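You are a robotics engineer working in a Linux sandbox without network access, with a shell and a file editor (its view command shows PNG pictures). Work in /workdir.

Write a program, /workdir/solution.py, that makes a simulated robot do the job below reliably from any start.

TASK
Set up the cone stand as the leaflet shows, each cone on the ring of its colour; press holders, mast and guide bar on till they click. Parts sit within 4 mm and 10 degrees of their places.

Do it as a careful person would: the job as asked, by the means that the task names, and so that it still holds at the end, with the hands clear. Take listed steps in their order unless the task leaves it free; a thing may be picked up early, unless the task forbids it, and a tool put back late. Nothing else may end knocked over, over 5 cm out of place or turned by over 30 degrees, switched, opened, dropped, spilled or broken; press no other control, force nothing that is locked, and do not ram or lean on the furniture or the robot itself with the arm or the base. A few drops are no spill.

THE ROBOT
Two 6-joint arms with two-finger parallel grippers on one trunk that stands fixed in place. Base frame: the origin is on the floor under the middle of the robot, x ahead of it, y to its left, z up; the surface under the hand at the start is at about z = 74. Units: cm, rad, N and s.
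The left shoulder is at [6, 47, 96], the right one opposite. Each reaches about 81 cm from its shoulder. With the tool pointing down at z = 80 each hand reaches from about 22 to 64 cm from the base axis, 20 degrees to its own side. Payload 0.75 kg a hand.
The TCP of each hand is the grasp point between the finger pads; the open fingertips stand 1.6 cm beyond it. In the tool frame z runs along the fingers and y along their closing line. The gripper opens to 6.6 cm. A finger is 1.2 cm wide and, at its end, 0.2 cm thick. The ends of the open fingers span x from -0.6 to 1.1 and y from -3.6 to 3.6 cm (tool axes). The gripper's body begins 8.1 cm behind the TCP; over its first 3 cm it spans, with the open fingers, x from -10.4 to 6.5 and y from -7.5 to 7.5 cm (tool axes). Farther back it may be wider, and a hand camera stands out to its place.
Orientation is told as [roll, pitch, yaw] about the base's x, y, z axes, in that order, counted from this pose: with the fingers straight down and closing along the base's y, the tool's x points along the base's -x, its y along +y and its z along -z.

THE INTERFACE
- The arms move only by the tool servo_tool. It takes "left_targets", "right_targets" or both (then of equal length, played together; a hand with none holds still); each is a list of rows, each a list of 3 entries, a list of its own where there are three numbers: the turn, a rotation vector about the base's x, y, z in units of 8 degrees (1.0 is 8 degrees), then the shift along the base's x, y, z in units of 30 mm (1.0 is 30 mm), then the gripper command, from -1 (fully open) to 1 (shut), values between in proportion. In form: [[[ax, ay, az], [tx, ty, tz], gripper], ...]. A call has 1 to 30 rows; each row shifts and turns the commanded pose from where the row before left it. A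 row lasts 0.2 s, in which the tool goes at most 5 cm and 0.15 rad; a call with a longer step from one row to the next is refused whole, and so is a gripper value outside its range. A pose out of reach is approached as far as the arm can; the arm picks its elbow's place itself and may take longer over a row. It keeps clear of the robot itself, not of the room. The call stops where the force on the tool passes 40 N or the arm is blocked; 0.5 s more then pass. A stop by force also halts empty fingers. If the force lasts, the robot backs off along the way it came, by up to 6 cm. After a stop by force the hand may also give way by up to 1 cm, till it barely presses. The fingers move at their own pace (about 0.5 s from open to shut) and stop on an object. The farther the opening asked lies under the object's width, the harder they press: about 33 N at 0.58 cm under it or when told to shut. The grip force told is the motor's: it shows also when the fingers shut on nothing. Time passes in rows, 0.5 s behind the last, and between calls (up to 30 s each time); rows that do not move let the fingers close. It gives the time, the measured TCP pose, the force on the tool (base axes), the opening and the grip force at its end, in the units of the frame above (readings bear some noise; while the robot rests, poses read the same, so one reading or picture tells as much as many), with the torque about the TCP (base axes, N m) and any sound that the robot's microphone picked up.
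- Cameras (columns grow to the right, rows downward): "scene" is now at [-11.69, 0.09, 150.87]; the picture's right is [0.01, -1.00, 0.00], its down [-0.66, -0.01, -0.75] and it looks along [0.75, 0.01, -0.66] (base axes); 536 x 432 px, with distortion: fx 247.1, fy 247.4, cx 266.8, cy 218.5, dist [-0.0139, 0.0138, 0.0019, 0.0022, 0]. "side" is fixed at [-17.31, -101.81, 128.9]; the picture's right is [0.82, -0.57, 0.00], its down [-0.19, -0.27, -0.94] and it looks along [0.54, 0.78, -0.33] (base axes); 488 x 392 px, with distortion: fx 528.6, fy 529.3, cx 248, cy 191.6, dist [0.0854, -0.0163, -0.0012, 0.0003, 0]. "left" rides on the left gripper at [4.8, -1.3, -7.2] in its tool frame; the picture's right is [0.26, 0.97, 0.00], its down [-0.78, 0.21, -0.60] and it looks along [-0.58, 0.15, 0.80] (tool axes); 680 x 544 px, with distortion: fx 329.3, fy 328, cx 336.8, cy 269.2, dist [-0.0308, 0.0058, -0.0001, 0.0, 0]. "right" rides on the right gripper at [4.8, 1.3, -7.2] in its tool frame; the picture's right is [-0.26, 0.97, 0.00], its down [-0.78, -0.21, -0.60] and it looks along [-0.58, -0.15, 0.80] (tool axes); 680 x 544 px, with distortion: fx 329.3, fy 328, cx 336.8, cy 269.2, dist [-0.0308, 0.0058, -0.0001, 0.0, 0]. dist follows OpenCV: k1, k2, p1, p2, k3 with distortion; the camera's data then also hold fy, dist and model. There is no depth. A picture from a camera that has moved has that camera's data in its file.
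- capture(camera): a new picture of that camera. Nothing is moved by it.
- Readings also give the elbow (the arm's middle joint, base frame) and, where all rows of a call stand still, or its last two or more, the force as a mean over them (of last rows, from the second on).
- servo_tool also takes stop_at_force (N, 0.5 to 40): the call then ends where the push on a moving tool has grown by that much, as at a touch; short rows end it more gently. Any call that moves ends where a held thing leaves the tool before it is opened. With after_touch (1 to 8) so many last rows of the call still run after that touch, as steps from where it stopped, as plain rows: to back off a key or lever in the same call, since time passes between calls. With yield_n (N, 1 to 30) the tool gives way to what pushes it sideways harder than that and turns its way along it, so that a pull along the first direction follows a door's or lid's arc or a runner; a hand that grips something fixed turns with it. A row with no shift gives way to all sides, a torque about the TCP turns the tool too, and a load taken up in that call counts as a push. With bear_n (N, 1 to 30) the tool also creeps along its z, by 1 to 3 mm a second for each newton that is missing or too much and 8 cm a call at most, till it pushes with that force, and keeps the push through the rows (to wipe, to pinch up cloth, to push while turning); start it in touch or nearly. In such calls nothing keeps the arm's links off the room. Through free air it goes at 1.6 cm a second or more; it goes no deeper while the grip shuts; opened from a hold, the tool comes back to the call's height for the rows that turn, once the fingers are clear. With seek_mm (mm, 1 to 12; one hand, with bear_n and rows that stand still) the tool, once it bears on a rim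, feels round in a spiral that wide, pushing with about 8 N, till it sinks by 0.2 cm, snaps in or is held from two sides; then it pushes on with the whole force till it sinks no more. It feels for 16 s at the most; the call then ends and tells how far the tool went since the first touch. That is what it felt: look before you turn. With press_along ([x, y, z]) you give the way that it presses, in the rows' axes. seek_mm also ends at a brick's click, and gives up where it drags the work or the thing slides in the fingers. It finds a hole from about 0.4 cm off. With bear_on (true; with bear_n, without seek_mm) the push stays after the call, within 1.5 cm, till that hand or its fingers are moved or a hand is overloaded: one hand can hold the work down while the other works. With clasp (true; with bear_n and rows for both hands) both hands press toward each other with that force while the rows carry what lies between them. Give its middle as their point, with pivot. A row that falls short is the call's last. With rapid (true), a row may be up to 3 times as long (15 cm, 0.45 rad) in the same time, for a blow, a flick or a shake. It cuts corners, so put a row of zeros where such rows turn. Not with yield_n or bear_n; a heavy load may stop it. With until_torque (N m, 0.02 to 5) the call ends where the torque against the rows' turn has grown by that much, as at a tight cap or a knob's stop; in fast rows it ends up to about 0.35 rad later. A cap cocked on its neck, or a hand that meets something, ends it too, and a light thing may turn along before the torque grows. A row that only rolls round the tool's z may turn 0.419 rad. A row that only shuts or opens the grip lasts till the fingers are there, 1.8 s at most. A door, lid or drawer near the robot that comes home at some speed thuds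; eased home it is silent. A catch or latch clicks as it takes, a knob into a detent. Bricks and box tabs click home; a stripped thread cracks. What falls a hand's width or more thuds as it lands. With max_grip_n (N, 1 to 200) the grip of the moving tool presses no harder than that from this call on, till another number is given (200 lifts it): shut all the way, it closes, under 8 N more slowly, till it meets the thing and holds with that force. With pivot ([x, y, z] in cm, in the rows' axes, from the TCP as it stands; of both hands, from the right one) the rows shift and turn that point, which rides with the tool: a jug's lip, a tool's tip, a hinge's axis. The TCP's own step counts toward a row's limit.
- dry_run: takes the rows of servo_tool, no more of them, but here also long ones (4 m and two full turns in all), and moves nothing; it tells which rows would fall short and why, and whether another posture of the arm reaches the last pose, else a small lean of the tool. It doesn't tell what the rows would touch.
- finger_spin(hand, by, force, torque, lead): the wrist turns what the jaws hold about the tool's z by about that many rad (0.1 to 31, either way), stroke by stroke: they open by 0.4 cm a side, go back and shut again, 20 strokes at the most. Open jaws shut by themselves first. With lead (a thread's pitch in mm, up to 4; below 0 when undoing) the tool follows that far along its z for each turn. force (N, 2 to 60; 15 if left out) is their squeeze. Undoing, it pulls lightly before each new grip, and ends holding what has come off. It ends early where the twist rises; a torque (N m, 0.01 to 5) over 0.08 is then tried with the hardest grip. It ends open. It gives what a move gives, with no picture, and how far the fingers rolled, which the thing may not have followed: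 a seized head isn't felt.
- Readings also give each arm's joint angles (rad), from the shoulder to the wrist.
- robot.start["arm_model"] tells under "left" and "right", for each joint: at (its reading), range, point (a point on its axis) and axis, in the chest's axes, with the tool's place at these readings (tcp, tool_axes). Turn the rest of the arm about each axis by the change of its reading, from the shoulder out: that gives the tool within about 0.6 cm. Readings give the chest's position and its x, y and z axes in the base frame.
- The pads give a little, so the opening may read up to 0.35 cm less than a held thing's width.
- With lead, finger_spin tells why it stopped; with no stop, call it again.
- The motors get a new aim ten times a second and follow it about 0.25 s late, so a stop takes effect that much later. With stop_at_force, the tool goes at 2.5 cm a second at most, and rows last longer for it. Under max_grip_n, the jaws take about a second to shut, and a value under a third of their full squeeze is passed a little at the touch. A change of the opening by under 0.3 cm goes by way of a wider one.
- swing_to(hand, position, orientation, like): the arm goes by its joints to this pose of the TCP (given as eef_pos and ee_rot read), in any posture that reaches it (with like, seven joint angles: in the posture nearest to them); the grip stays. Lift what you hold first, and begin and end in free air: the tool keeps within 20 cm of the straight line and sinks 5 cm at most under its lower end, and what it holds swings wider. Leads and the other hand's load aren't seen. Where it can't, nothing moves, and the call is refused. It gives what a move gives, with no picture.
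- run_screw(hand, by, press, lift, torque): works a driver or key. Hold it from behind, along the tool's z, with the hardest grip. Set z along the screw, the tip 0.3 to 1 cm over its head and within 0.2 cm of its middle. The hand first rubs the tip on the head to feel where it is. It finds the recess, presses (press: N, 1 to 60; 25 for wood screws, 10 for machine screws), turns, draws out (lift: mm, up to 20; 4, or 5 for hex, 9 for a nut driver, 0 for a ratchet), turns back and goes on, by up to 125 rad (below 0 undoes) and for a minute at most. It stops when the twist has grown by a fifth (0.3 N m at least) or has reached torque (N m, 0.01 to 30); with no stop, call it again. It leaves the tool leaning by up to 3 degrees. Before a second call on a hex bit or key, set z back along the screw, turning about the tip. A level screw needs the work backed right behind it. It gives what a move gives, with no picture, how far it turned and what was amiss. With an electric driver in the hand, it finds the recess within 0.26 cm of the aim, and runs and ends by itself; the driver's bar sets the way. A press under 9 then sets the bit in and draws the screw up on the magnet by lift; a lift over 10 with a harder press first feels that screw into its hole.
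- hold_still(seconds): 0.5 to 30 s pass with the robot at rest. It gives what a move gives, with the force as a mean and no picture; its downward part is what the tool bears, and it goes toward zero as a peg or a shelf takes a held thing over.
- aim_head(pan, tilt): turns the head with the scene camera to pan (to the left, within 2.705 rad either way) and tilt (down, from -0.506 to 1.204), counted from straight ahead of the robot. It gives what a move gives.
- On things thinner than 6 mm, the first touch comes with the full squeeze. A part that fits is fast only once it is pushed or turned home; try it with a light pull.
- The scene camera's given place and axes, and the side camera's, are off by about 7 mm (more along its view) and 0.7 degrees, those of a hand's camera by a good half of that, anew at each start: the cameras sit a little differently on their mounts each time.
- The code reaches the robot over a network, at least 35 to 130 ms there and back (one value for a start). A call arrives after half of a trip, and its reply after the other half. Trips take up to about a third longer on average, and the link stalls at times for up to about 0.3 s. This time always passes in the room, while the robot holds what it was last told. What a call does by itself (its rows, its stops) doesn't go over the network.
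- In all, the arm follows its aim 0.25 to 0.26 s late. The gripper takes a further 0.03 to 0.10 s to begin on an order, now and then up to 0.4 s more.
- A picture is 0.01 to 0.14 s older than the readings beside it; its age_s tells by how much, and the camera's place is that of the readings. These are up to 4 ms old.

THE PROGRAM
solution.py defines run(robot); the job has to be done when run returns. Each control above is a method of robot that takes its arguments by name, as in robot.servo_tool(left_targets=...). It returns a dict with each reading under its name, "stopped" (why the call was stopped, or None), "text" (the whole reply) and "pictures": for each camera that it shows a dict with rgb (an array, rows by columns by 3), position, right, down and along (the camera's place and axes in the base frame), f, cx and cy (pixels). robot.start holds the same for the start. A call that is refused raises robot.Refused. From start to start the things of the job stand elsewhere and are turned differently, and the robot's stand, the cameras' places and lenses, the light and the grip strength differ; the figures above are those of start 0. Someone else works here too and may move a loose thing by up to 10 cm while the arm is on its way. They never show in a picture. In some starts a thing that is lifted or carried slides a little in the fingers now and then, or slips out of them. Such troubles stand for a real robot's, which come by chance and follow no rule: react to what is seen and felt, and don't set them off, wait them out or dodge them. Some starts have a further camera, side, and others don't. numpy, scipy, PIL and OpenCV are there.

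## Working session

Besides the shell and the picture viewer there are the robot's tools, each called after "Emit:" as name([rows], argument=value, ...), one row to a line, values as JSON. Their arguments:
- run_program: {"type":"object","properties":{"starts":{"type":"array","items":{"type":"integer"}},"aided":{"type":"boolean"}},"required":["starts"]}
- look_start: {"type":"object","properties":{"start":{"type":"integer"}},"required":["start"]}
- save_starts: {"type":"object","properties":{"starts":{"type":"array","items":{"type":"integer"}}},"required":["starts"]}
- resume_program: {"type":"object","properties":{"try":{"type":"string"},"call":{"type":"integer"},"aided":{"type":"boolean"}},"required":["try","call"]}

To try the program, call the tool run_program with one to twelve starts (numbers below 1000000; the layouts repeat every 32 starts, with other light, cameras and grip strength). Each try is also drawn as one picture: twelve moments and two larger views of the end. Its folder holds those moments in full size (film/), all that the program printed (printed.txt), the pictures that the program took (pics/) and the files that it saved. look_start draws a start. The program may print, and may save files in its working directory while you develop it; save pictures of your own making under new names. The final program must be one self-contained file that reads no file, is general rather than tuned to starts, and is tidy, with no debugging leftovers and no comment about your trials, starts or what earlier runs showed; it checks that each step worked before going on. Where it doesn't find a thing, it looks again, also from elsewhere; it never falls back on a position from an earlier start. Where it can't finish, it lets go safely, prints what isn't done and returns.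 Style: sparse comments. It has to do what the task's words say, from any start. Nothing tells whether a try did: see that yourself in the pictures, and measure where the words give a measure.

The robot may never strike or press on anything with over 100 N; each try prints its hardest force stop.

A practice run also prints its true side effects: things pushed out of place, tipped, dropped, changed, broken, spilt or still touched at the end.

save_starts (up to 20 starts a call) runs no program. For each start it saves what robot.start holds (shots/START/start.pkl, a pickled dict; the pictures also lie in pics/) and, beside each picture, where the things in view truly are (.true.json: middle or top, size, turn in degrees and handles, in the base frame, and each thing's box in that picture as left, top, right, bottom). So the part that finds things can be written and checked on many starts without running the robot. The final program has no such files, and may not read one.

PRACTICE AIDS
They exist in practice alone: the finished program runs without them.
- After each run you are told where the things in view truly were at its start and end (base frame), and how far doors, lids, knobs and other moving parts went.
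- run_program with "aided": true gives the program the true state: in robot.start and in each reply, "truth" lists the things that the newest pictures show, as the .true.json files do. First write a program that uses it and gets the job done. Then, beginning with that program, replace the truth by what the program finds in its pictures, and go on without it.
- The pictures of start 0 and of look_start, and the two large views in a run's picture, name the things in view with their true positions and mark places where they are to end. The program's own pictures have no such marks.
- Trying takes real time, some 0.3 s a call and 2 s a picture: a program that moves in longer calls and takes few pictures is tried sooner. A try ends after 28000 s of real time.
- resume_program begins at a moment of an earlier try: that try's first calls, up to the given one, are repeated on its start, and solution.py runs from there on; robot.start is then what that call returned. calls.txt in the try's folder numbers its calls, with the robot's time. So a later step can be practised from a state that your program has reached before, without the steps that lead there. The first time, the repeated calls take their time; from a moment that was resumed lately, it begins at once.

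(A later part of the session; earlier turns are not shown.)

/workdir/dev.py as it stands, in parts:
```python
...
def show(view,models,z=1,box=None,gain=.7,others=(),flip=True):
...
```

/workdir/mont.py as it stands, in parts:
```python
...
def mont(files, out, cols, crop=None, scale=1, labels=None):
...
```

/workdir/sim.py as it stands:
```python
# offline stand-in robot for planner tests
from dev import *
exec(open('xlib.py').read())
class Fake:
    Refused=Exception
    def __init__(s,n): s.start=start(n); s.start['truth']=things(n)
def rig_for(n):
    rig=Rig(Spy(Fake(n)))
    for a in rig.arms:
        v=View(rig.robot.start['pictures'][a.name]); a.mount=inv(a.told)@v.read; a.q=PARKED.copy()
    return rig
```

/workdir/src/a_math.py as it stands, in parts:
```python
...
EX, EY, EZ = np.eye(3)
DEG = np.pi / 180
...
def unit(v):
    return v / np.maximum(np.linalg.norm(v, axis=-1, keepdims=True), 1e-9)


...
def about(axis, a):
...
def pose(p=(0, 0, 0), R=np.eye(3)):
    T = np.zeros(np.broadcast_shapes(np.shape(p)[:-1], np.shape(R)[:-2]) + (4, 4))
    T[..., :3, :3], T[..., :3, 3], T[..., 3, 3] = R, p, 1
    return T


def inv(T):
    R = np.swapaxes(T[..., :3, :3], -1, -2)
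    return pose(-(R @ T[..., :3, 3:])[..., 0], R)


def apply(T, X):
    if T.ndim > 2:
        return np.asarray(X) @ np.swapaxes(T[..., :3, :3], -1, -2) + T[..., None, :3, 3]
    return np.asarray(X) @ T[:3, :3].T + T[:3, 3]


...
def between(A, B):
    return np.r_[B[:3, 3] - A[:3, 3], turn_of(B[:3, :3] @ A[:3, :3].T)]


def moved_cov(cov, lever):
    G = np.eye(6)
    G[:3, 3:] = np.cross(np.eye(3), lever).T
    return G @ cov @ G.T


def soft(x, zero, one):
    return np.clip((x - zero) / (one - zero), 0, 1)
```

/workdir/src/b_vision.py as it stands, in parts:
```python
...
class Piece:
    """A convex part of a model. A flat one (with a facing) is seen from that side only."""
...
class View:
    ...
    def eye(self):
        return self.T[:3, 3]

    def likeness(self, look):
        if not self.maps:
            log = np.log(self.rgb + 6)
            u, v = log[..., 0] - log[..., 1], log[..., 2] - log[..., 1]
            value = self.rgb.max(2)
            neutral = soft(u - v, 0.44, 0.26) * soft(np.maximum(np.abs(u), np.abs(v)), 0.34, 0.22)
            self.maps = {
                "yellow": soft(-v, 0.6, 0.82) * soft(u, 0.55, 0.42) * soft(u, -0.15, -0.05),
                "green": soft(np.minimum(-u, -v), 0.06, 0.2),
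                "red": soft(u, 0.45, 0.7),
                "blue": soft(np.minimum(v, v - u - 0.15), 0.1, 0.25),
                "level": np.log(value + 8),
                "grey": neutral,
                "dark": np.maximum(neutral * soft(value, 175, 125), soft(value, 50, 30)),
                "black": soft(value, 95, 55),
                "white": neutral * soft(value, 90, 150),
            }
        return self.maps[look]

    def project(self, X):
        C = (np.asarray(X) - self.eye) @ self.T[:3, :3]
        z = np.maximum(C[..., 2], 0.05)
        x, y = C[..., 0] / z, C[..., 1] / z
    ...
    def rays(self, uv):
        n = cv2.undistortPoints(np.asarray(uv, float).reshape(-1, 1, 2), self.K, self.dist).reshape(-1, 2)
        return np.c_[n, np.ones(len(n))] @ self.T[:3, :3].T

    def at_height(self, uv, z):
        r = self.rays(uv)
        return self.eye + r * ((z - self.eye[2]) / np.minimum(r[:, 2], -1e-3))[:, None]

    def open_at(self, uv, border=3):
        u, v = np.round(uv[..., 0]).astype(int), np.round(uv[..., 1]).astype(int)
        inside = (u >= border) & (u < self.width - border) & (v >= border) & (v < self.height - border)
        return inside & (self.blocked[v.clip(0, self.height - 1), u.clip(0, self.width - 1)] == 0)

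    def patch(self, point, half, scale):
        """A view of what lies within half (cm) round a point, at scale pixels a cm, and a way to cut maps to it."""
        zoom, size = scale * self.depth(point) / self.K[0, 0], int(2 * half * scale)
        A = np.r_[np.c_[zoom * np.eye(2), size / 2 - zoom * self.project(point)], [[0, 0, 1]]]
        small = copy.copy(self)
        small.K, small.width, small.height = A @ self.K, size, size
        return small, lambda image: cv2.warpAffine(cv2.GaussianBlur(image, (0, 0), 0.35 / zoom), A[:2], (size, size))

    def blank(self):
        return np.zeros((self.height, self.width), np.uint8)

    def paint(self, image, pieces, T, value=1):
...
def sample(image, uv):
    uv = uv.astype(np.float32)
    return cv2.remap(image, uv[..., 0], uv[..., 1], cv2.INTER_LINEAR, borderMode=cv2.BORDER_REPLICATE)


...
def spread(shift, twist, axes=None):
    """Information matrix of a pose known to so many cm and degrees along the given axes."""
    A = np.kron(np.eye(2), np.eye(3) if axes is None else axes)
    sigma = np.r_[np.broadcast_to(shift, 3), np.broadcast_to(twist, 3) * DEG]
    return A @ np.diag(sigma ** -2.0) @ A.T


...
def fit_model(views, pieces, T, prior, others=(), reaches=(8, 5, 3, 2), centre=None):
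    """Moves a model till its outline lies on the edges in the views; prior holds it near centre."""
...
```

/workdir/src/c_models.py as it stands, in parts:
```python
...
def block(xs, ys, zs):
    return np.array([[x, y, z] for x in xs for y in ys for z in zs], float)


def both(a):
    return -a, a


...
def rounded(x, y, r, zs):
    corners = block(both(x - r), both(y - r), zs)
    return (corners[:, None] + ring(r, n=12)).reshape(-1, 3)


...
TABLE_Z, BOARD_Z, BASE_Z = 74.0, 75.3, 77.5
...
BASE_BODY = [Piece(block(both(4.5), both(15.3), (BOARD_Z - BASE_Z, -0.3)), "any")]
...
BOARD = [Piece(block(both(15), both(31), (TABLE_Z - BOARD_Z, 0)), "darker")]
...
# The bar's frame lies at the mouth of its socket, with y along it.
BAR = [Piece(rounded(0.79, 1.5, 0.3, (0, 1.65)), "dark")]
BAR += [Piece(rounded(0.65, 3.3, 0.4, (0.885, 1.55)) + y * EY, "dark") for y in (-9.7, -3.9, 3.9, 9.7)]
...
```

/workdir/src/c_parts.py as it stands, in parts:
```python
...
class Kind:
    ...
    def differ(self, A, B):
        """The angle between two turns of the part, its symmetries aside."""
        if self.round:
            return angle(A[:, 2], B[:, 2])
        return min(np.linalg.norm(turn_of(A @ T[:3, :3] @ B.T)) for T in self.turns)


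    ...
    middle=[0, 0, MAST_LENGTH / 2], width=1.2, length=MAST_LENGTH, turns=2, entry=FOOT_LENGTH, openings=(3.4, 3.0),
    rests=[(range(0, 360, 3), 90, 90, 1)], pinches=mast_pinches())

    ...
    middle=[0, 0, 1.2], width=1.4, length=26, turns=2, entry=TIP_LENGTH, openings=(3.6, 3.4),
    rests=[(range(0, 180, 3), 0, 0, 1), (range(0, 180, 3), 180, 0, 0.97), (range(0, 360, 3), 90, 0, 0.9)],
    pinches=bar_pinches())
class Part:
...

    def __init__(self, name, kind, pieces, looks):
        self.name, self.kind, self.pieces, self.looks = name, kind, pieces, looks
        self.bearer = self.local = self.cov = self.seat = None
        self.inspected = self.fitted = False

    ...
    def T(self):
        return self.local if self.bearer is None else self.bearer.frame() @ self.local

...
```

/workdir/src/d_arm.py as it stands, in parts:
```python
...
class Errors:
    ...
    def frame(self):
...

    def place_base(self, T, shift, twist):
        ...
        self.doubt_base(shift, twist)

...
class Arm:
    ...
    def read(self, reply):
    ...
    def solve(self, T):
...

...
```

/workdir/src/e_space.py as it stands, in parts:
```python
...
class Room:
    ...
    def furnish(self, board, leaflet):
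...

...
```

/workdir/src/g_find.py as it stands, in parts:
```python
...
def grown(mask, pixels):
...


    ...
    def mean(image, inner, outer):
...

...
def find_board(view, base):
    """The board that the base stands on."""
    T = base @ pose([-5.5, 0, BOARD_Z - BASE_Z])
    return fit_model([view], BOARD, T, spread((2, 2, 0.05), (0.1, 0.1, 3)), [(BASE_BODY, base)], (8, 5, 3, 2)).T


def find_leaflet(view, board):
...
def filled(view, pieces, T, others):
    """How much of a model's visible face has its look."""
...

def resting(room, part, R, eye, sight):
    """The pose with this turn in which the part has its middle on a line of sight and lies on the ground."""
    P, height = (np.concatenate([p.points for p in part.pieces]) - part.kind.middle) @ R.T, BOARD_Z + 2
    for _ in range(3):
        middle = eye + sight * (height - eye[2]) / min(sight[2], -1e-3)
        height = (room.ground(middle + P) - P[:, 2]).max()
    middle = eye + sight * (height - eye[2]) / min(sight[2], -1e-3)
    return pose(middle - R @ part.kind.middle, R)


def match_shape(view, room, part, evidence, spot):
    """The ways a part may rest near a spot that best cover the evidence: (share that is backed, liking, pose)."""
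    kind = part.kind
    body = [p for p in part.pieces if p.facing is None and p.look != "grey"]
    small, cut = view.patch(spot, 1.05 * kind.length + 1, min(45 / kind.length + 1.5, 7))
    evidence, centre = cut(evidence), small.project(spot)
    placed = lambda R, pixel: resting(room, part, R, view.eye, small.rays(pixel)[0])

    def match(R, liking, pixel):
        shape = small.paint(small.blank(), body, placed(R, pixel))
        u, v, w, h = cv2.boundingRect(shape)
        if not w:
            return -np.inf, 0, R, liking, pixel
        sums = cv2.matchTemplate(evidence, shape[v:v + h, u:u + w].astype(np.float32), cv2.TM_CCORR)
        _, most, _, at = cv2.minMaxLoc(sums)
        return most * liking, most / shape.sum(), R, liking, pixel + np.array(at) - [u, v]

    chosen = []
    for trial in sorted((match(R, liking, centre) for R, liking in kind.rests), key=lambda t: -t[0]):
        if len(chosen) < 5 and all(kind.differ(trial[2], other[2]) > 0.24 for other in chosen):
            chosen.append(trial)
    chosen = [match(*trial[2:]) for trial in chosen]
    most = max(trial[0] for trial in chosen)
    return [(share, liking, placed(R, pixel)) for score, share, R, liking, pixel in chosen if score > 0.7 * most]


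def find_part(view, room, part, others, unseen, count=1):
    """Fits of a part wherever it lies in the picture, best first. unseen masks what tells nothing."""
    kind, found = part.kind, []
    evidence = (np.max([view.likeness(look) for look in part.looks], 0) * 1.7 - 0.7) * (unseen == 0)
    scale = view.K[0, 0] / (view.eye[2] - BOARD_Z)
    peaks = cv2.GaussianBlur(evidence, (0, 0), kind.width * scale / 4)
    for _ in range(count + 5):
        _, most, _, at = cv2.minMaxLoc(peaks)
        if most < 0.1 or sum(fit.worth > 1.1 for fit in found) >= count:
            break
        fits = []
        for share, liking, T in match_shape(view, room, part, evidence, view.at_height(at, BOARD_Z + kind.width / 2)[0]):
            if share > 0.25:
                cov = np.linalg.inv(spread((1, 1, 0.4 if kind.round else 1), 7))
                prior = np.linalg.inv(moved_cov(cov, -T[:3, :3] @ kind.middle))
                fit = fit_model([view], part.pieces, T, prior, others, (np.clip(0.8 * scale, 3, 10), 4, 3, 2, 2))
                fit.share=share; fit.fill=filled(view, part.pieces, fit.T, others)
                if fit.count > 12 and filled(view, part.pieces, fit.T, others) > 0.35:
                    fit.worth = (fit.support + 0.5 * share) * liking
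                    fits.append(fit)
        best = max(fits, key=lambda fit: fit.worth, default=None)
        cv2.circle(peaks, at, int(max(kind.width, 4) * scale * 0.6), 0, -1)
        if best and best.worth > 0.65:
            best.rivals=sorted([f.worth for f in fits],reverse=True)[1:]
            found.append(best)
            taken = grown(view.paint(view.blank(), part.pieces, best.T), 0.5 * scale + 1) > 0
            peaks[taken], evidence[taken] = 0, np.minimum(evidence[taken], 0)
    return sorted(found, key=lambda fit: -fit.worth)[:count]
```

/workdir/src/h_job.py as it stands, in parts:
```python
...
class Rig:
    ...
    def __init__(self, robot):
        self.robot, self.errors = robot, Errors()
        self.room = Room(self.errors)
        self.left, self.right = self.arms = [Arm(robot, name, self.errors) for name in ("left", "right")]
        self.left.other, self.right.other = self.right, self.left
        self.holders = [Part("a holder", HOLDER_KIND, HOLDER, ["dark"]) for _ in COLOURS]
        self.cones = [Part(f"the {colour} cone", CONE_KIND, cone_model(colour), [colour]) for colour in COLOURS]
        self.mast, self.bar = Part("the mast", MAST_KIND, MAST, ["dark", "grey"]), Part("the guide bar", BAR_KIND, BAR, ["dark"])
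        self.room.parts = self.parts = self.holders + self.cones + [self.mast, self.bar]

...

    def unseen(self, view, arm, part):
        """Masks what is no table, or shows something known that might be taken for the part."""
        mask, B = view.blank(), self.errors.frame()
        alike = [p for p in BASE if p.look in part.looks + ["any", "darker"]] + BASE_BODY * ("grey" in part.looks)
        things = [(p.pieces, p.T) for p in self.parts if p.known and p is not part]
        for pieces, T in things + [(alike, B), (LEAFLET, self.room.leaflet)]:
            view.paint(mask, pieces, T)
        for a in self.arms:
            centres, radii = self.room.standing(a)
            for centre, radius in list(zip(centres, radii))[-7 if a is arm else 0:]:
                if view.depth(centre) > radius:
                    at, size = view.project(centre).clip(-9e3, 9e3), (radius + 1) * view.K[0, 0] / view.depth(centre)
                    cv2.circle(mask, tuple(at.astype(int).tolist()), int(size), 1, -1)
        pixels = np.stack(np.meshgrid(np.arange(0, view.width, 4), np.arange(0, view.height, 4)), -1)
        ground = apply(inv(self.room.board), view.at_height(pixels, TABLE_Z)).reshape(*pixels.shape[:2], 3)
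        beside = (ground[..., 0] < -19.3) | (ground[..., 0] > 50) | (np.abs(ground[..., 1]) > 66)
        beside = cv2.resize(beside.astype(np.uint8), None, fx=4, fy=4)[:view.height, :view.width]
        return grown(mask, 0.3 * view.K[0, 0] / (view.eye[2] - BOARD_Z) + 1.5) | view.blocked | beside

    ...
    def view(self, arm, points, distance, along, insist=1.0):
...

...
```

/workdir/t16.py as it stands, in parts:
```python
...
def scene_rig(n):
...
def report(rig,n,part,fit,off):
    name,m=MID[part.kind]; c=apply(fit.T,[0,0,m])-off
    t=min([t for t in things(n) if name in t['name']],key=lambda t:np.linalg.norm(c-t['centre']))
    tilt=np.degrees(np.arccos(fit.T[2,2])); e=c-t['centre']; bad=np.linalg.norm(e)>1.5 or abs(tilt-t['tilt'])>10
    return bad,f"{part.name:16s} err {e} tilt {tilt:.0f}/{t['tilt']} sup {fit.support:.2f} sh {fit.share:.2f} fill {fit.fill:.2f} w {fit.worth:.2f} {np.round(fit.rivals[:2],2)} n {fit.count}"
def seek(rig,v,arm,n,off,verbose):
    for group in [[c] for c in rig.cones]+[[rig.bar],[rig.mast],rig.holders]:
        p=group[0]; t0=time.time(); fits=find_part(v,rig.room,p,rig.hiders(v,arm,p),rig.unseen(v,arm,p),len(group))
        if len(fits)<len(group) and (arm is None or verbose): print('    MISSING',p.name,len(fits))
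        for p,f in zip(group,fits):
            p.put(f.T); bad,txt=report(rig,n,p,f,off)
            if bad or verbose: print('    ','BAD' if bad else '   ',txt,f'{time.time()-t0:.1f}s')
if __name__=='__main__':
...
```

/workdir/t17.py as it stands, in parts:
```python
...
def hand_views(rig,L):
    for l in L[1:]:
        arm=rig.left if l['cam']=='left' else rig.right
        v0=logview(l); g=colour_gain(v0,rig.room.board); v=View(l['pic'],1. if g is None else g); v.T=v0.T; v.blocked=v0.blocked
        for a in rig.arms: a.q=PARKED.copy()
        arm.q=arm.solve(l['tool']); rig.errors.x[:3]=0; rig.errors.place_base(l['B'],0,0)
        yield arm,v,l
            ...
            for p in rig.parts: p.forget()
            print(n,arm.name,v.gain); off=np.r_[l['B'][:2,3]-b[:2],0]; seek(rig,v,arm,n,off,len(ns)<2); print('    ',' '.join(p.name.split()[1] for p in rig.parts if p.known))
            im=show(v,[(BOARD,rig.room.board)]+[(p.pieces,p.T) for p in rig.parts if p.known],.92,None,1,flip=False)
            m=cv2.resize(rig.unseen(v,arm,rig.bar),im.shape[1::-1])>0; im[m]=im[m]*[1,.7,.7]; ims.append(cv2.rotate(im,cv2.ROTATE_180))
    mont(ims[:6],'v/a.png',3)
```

View /workdir/v/a.png

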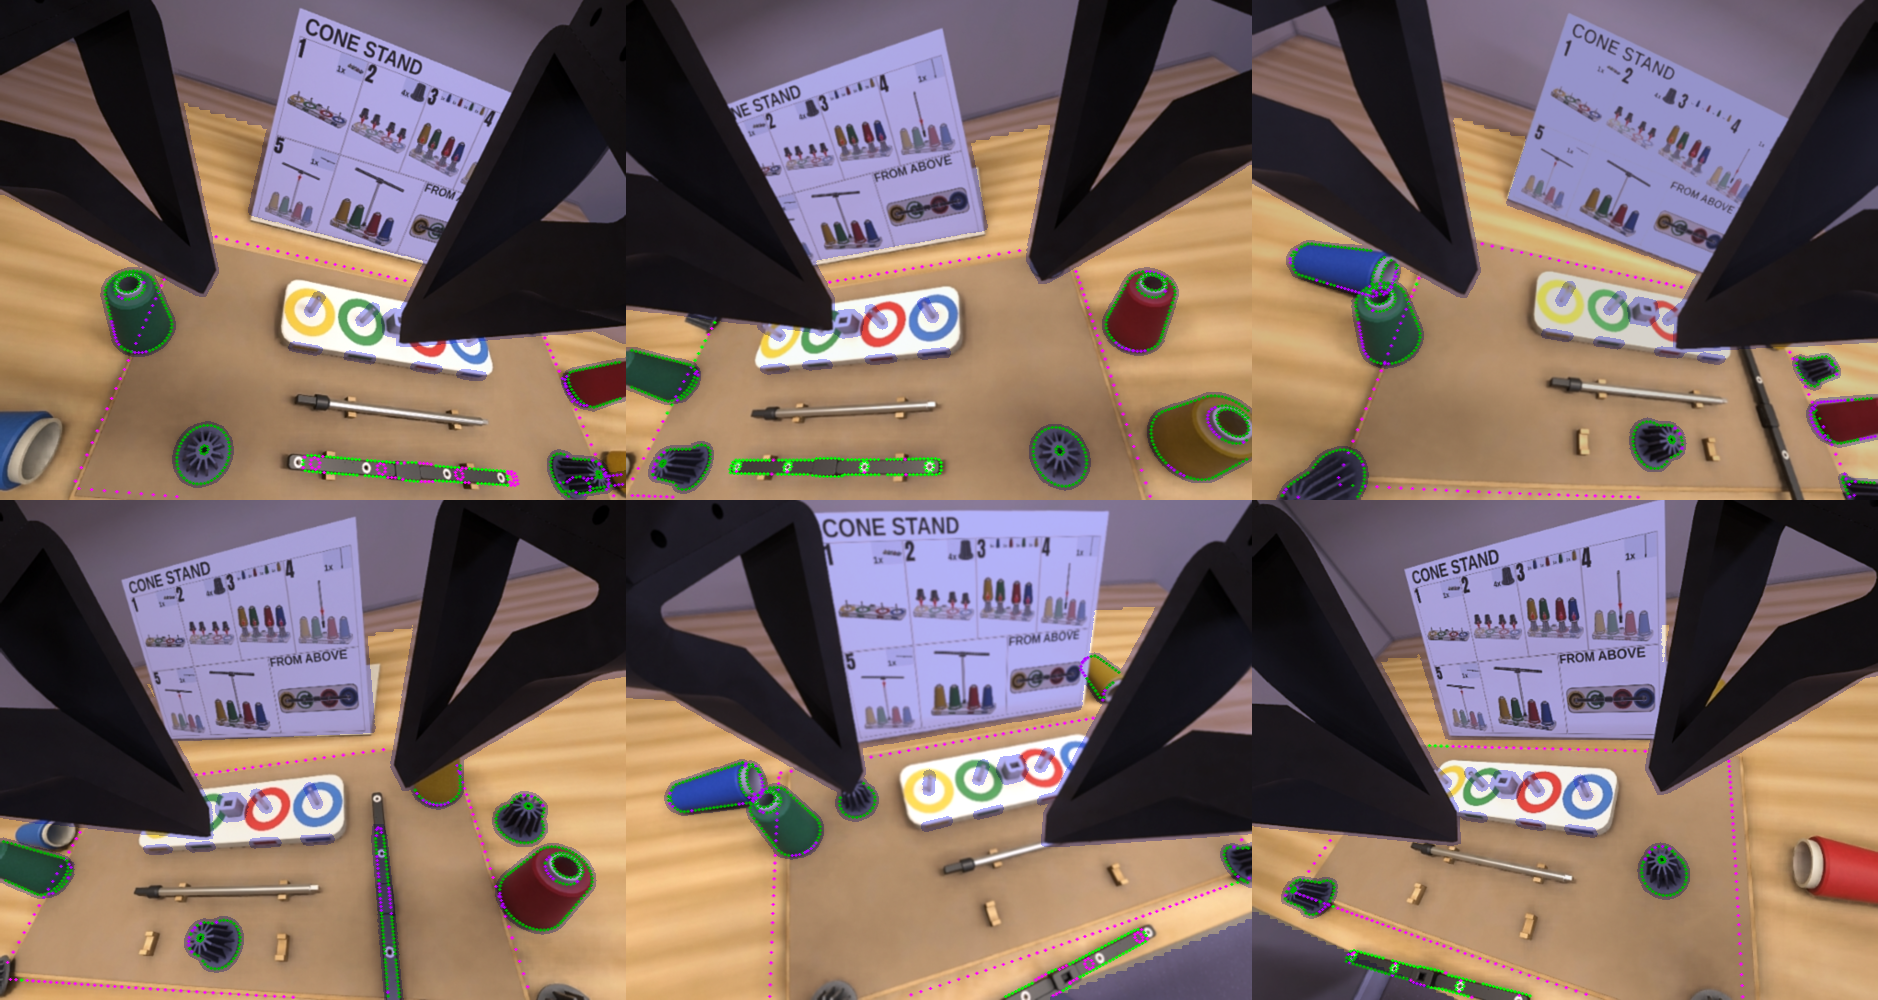

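```bash
cd /workdir && python3 - <<'EOF'
p='/workdir/src/b_vision.py'; s=open(p).read()
a=s.index("            value = self.rgb.max(2)\n"); b=s.index("        return self.maps[look]")
s=s[:a]+'''            value = self.rgb.max(2)
            level, tint = np.log(value + 8), np.maximum(np.abs(u), np.abs(v))
            neutral = soft(u - v, 0.44, 0.26) * soft(tint, 0.34, 0.22)
            dull = soft(0.48 - (u - v) + 0.55 * (5.2 - level), 0.2, 0.45)
            self.maps = {
                "yellow": soft(-v, 0.55, 0.74) * soft(u, 0.5, 0.38) * soft(u, -0.15, -0.05) * soft(-v - u, 0.3, 0.45),
                "green": soft(np.minimum(-u, -v), 0.04, 0.18),
                "red": soft(u, 0.42, 0.65) * soft(u + v, 0.05, 0.3),
                "blue": soft(np.minimum(v, v - u - 0.15), 0.08, 0.22),
                "level": level,
                "grey": neutral,
                "dark": np.maximum(dull * soft(tint, 0.4, 0.28) * soft(value, 175, 135), soft(value, 50, 30)),
                "steel": np.maximum(soft(u - v, 0.42, 0.28), soft(value, 135, 100)) * soft(tint, 0.45, 0.33),
                "black": soft(value, 95, 55),
                "white": neutral * soft(value, 90, 150),
                "odd": np.maximum(np.maximum(dull, soft(u - v, 0.34, 0.2)), soft(u - v, 0.8, 1) * soft(value, 70, 100)),
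            }
'''+s[b:]
open(p,'w').write(s)

p='/workdir/src/c_models.py'; s=open(p).read()
s=s.replace('''BAR = [Piece(rounded(0.79, 1.5, 0.3, (0, 1.65)), "dark")]''','''BAR = [Piece(rounded(0.79, 1.5, 0.3, (0, 1.65)), "dark"),
       Piece(block(both(0.3), both(0.42), [0]), "darker", facing=-EZ, weight=0.3)]''')
open(p,'w').write(s)

p='/workdir/src/c_parts.py'; s=open(p).read()
s=s.replace("range(0, 360, 3), 90, 90, 1)","range(0, 360, 4), 90, 90, 1)").replace("rests=[(range(0, 180, 3), 0, 0, 1), (range(0, 180, 3), 180, 0, 0.97), (range(0, 360, 3), 90, 0, 0.9)]","rests=[(range(0, 180, 5), 0, 0, 1), (range(0, 180, 5), 180, 0, 0.97), (range(0, 360, 5), 90, 0, 0.9)]")
s=s.replace("pieces, looks):","pieces, look):").replace("self.looks = name, kind, pieces, looks","self.look = name, kind, pieces, look")
open(p,'w').write(s)

p='/workdir/src/h_job.py'; s=open(p).read()
s=s.replace('["dark", "grey"]','"steel"').replace('["dark"]','"dark"').replace("[colour]) for","colour) for")
s=s.replace('''def unseen(self, view, arm, part):''','''def unseen(self, view, arm, look):''').replace('''p.look in part.looks + ["any", "darker"]] + BASE_BODY * ("grey" in part.looks)''','''p.look in (look, "any", "darker")] + BASE_BODY * (look in ("steel", "odd"))''').replace("for p in self.parts if p.known and p is not part]\n        for pieces","for p in self.parts if p.known]\n        for pieces")
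open(p,'w').write(s)

p='/workdir/src/g_find.py'; s=open(p).read()
s=s.replace('''    T = base @ pose([-5.5, 0, BOARD_Z - BASE_Z])
    return fit_model([view], BOARD, T, spread((2, 2, 0.05), (0.1, 0.1, 3)), [(BASE_BODY, base)], (8, 5, 3, 2)).T
''','''    T = base @ pose([-5.5, 0, BOARD_Z - BASE_Z])
    fit = fit_model([view], BOARD, T, spread((2, 2, 0.05), (0.1, 0.1, 3)), [(BASE_BODY, base)], (12, 8, 5, 3, 2))
    return fit.T if fit.support > 0.6 and np.linalg.norm(between(T, fit.T)[:3]) > 2 else T
''')
s=s.replace('''def resting(''','''def marked(view, pieces, T):
    """From -1 to 1: whether the holes that face the camera show."""
    shown = []
    for piece in pieces:
        if piece.look == "darker":
            middle = piece.points.mean(0)
            inner, outer = (view.project(apply(T, middle + k * (piece.points - middle))) for k in (0.5, 1.25 + 0.3 / np.ptp(piece.points[:, 0])))
            if unit(view.eye - apply(T, middle)) @ T[:3, :3] @ piece.facing > 0.3 and view.open_at(outer).all():
                inner, outer = (sample(view.likeness("level"), uv[None]).mean() for uv in (inner, outer))
                shown.append(2 * soft(outer - inner, 0.05, 0.3) - 1)
    return np.mean(shown) if shown else 0.0


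def resting(''')
s=s.replace("shape = small.paint(small.blank(), body, placed(R, pixel))","shape = cv2.erode(small.paint(small.blank(), body, placed(R, pixel)), np.ones((2, 2)))")
s=s.replace('''(np.max([view.likeness(look) for look in part.looks], 0) * 1.7 - 0.7)''','''(view.likeness(part.look) * 1.7 - 0.7)''')
s=s.replace("fit.worth = (fit.support + 0.5 * share) * liking","fit.mark=marked(view, part.pieces, fit.T); fit.worth = (fit.support + 0.5 * share + 0.12 * marked(view, part.pieces, fit.T)) * liking")
s+='''

def find_clues(view, unseen):
    """Points on the table round each patch that is unlike wood, the largest patch first."""
    odd = cv2.morphologyEx(((view.likeness("odd") > 0.5) & (unseen == 0)).astype(np.uint8), cv2.MORPH_CLOSE, np.ones((3, 3)))
    _, labels, stats, _ = cv2.connectedComponentsWithStats(odd)
    clues = []
    for k in 1 + np.argsort(-stats[1:, cv2.CC_STAT_AREA]):
        pixels = np.argwhere(labels == k)[:, ::-1]
        if len(pixels) >= 14:
            clues.append(view.at_height(pixels[np.random.default_rng(0).permutation(len(pixels))[:24]], BOARD_Z + 2))
    return clues
'''
open(p,'w').write(s)
p='/workdir/t16.py'; s=open(p).read()
s=s.replace("[[rig.bar],[rig.mast],rig.holders]","[rig.holders,[rig.bar],[rig.mast]]").replace("rig.unseen(v,arm,p)","rig.unseen(v,arm,p.look)")
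s=s.replace("            if bad or verbose:","            ex=v.open_at(v.project(apply(f.T,p.kind.shell[:,:3]))).mean(); txt+=f' ex {ex:.2f} mark {f.mark:.1f}'; p.ex=ex\n            if (bad or f.worth<1) and ex>.8 or verbose:")
open(p,'w').write(s)
p='/workdir/t17.py'; s=open(p).read()
s=s.replace("rig.unseen(v,arm,rig.bar)","rig.unseen(v,arm,'dark')").replace("print(n,arm.name,v.gain); ","").replace("print('    ',' '.join(p.name.split()[1] for p in rig.parts if p.known))","print(n,arm.name,' '.join(p.name.split()[1]+'?'*int(p.ex<=.8) for p in rig.parts if p.known))")
s=s.replace("        arm.q=arm.solve(l['tool']); rig.errors.x[:3]=0; rig.errors.place_base(l['B'],0,0)","        arm.q=arm.solve(l['tool']); D=l['B']@inv(rig.errors.frame()); rig.room.furnish(D@rig.room.board,D@rig.room.leaflet); rig.errors.place_base(l['B'],0,0)")
open(p,'w').write(s)
EOF
time python3 t17.py
cat > t18.py <<'EOF'
from t16 import *
ims=[]
for n in (1,6,11,14,28,29):
    rig,v,L,f=scene_rig(n); cl=find_clues(v,rig.unseen(v,None,'odd')); 
    im=v.rgb[...,::-1].clip(0,255).astype(np.uint8).copy(); im=cv2.resize(im,None,fx=2.4,fy=2.4)
    for k,c in enumerate(cl):
        for u in v.project(c)*2.4: cv2.circle(im,tuple(u.astype(int)),1,(255,0,255),-1)
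        cv2.putText(im,str(k),tuple((v.project(c.mean(0))*2.4+8).astype(int)),0,.6,(0,0,0),2)
    c=(v.project(f.T[:3,3])*2.4).astype(int); ims.append(im[c[1]-130:c[1]+210,max(c[0]-320,0):c[0]+320])
mont(ims,'v/a.png',3)
EOF
python3 t18.py
```

```text
         the mast         err [ 0.05 -0.   -0.4 ] tilt 90/90 sup 0.66 sh 0.62 fill 1.00 w 0.97 [] n 71 ex 1.00 mark 0.0 0.6s
0 left holder holder green red? mast guide
0 right holder holder yellow green? red mast guide
1 left holder holder yellow green blue mast? guide?
1 right holder holder red mast? guide
     BAD the guide bar    err [0.17 2.04 0.5 ] tilt 5/0 sup 0.70 sh 0.62 fill 0.94 w 1.01 [0.89] n 94 ex 0.86 mark 0.0 0.5s
3 left holder holder green mast? guide
         the red cone     err [-0.03 -0.88 -0.12] tilt 102/96 sup 0.51 sh 0.47 fill 1.00 w 0.85 [0.72 0.59] n 48 ex 1.00 mark 1.0 0.2s
3 right holder yellow green red mast? guide?
4 left holder holder yellow green mast?
4 right holder? holder yellow red mast
5 left holder green mast? guide
5 right holder yellow red mast? guide?
     BAD a holder         err [0.32 1.47 0.56] tilt 10/0 sup 0.84 sh 0.80 fill 1.00 w 1.17 [1.11 1.05] n 32 ex 1.00 mark -0.2 0.9s
6 left holder holder? holder holder? green red? blue mast guide?
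     BAD a holder         err [19.98  2.79 -0.09] tilt 30/29 sup 0.50 sh 0.39 fill 0.60 w 0.67 [] n 15 ex 0.91 mark 0.0 0.7s
         the mast         err [-0.11 -0.15 -0.39] tilt 91/90 sup 0.67 sh 0.61 fill 0.98 w 0.97 [] n 71 ex 1.00 mark 0.0 0.6s
6 right holder holder holder yellow? green? red mast guide
9 left holder holder? green? red blue? mast? guide
         the mast         err [-0.03 -0.77 -0.38] tilt 91/90 sup 0.56 sh 0.44 fill 0.50 w 0.78 [] n 52 ex 0.85 mark 0.0 0.6s
9 right holder holder holder yellow red mast guide
11 left holder holder green blue mast? guide
11 right holder holder yellow green? red mast? guide
     BAD the guide bar    err [-0.02 -0.16  0.58] tilt 177/0 sup 0.91 sh 0.26 fill 0.81 w 0.89 [0.45] n 143 ex 1.00 mark -1.0 0.3s
14 left holder holder holder? green red blue mast? guide
14 right holder? holder holder? yellow green? red blue? mast guide
17 left holder? yellow? green blue mast? guide
17 right holder holder yellow red blue? mast? guide
20 left holder green blue? mast? guide?
20 right holder holder? holder? yellow red blue mast? guide
28 left holder holder holder holder? green blue mast guide
         the mast         err [ 0.24 -0.32 -0.3 ] tilt 92/90 sup 0.59 sh 0.48 fill 0.98 w 0.83 [] n 51 ex 1.00 mark 0.0 0.2s
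28 right holder holder holder? red mast guide
         the yellow cone  err [ 0.83  0.21 -0.  ] tilt 95/96 sup 0.67 sh 0.52 fill 0.90 w 0.91 [0.51] n 22 ex 0.82 mark 0.0 0.2s
29 left holder? holder? holder? yellow green blue mast? guide?
         the mast         err [ 0.08  0.19 -0.41] tilt 89/90 sup 0.66 sh 0.67 fill 0.99 w 1.00 [] n 60 ex 1.00 mark 0.0 0.6s
29 right holder holder mast guide
real	0m48.383s
user	0m47.856s
sys	0m0.585s
```

View /workdir/v/a.png

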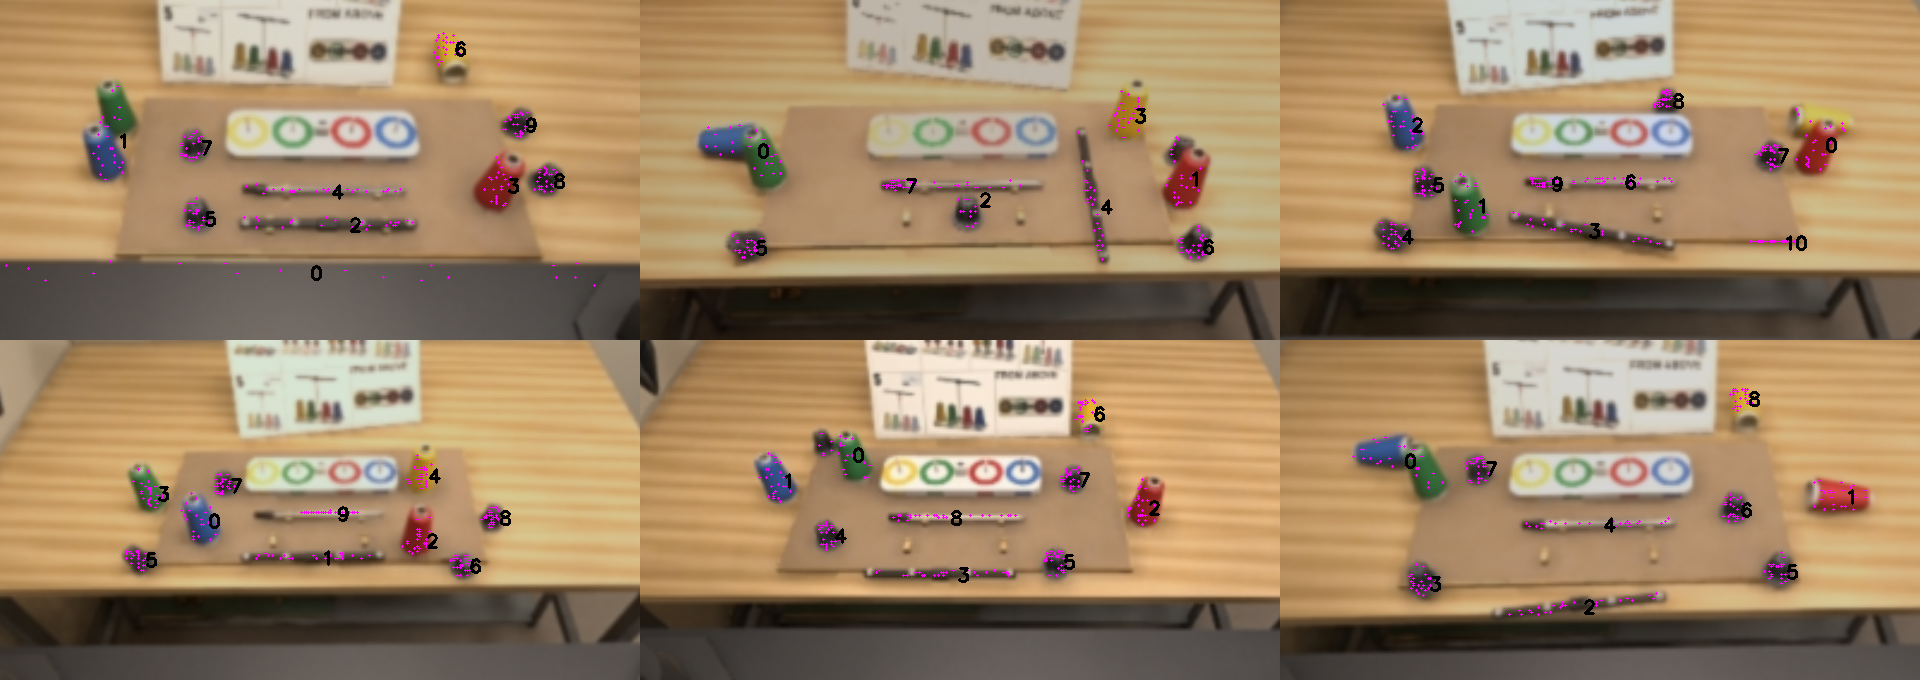

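```bash
cd /workdir && cat > t19.py <<'EOF'
from t17 import *
ims=[]
for n,cam in ((14,'left'),(3,'left'),(9,'right')):
    rig,v,L,f=scene_rig(n)
    for arm,v,l in hand_views(rig,L):
        if arm.name!=cam: continue
        c=lambda im:cv2.rotate(im,cv2.ROTATE_180)[230:]
        ims.append(c(v.rgb[...,::-1].clip(0,255).astype(np.uint8))); ims.append(c((255*np.dstack([v.likeness('dark'),v.likeness('dark'),v.likeness('steel')])).astype(np.uint8)))
mont(ims,'v/a.png',2)
EOF
python3 t19.py
```

```text
(no output)
```

View /workdir/v/a.png

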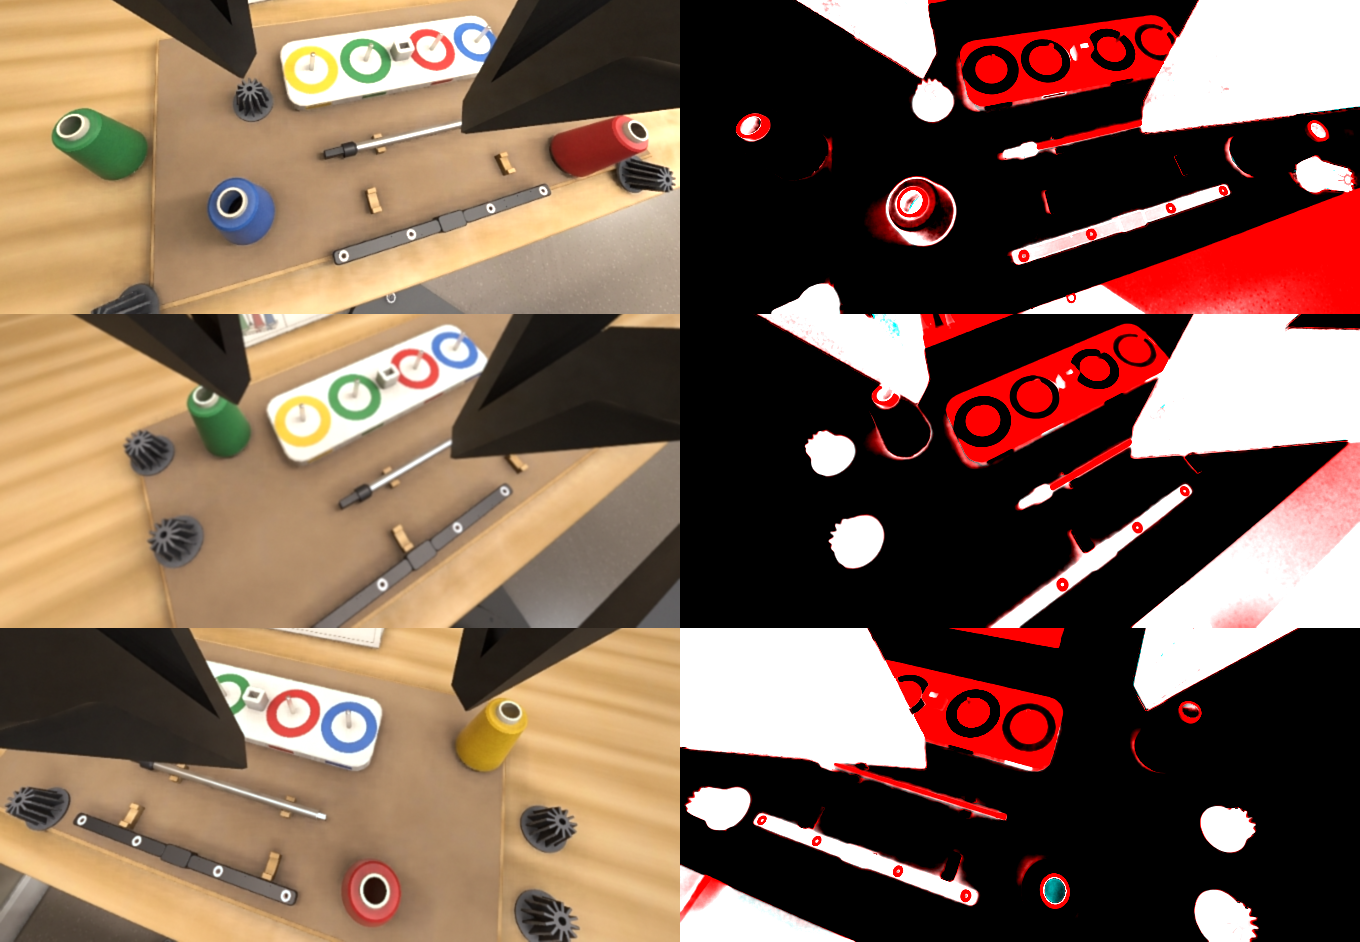

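```bash
cd /workdir && python3 - <<'EOF'
p='/workdir/src/g_find.py'; s=open(p).read()
a=s.index("def match_shape"); b=s.index("def find_clues")
s=s[:a]+'''def match_shape(view, room, part, evidence, spot):
    """The poses, with their likings, in which a part that rests near a spot best covers the evidence."""
    kind = part.kind
    body = [p for p in part.pieces if p.facing is None and p.look != "grey"]
    small, cut = view.patch(spot, 1.05 * kind.length + 1, min(45 / kind.length + 1.5, 7))
    evidence = cut(evidence)
    placed = lambda R, pixel: resting(room, part, R, view.eye, small.rays(pixel)[0])

    def match(R, liking, pixel):
        shape = cv2.erode(small.paint(small.blank(), body, placed(R, pixel)), np.ones((2, 2)))
        u, v, w, h = cv2.boundingRect(shape)
        if not w:
            return -np.inf, 0, R, liking, pixel
        sums = cv2.matchTemplate(evidence, shape[v:v + h, u:u + w].astype(np.float32), cv2.TM_CCORR)
        _, most, _, at = cv2.minMaxLoc(sums)
        return most * liking, most / shape.sum(), R, liking, pixel + np.array(at) - [u, v]

    score, chosen = lambda trial: trial[0], []
    for trial in sorted((match(R, liking, small.project(spot)) for R, liking in kind.rests), key=score, reverse=True):
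        if len(chosen) < 5 and all(kind.differ(trial[2], other[2]) > 0.24 for other in chosen):
            chosen.append(trial)
    chosen = [max((match(about(2, a * DEG) @ R, liking, pixel) for a in (-3.5, -1.7, 0, 1.7, 3.5)), key=score)
              for _, _, R, liking, pixel in chosen]
    most = max(map(score, chosen))
    return [(placed(R, pixel), liking) for covered, share, R, liking, pixel in chosen if covered > 0.7 * most and share > 0.25]


def find_part(view, room, part, others, unseen, count=1):
    """Fits of a part wherever it lies in the picture, best first. unseen masks what tells nothing."""
    kind, found = part.kind, []
    evidence = (view.likeness(part.look) * 1.7 - 0.7) * (unseen == 0)
    scale = view.K[0, 0] / (view.eye[2] - BOARD_Z)
    peaks = cv2.GaussianBlur(evidence, (0, 0), kind.width * scale / 4)
    for _ in range(count + 3):
        _, most, _, at = cv2.minMaxLoc(peaks)
        if most < 0.25 or sum(fit.support > 0.65 for fit in found) >= count:
            break
        fits = []
        for T, liking in match_shape(view, room, part, evidence, view.at_height(at, BOARD_Z + kind.width / 2)[0]):
            cov = moved_cov(np.linalg.inv(spread((1, 1, 0.4 if kind.round else 1), 7)), -T[:3, :3] @ kind.middle)
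            fit = fit_model([view], part.pieces, T, np.linalg.inv(cov), others, (np.clip(scale, 4, 14), 5, 3, 2, 2))
            if fit.count > 12 and fit.support > 0.45 and filled(view, part.pieces, fit.T, others) > 0.45:
                fit.mark=marked(view, part.pieces, fit.T)
                fits.append(((fit.support + 0.1 * marked(view, part.pieces, fit.T)) * liking * fit.count ** 0.3, fit))
        cv2.circle(peaks, at, int(max(kind.width, 5) * scale * 0.6), 0, -1)
        if fits:
            found.append(max(fits, key=lambda pair: pair[0])[1])
            taken = grown(view.paint(view.blank(), part.pieces, found[-1].T), 0.5 * scale + 1) > 0
            peaks[taken], evidence[taken] = 0, np.minimum(evidence[taken], 0)
    return sorted(found, key=lambda fit: -fit.support * fit.count ** 0.3)


'''+s[b:]
open(p,'w').write(s)
p='/workdir/t16.py'; s=open(p).read()
s=s.replace(" sh {fit.share:.2f} fill {fit.fill:.2f} w {fit.worth:.2f} {np.round(fit.rivals[:2],2)}","").replace("(bad or f.worth<1)","(bad or f.support<.62)")
open(p,'w').write(s)
EOF
time python3 t17.py
```

```text
0 left holder holder green red? mast guide
0 right holder holder yellow green? red mast guide
1 left holder holder yellow green blue mast? guide?
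1 right holder holder red mast? guide
3 left holder holder green mast? guide
3 right holder yellow green red mast? guide?
4 left holder holder yellow green mast?
4 right holder? holder yellow red mast
5 left holder green mast? guide
5 right holder yellow red blue mast? guide
6 left holder? holder holder holder? green red? blue mast guide?
     BAD a holder         err [20.07  2.72 -0.09] tilt 27/29 sup 0.63 n 19 ex 0.91 mark 0.0 0.5s
6 right holder holder holder yellow? green? red mast guide
9 left holder holder? green? red blue? mast? guide
         the mast         err [ 0.02 -0.39 -0.46] tilt 89/90 sup 0.50 n 45 ex 0.85 mark 0.0 0.5s
9 right holder holder holder yellow red mast guide
11 left holder holder green blue mast? guide
11 right holder holder yellow green? red mast? guide
14 left holder holder holder? green red blue mast? guide
14 right holder? holder holder? yellow green? red blue? mast guide
17 left holder? yellow? green blue mast? guide
17 right holder holder yellow red blue? mast? guide
20 left holder green blue? mast? guide?
20 right holder holder? holder? yellow red blue mast? guide
         the mast         err [ 0.17 -0.03 -0.02] tilt 91/90 sup 0.57 n 60 ex 1.00 mark 0.0 0.3s
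28 left holder holder holder holder? green blue mast guide
28 right holder holder holder red mast guide
29 left holder? holder? holder? yellow green blue mast? guide?
29 right holder holder mast guide
real	0m40.290s
user	0m40.038s
sys	0m0.480s
```

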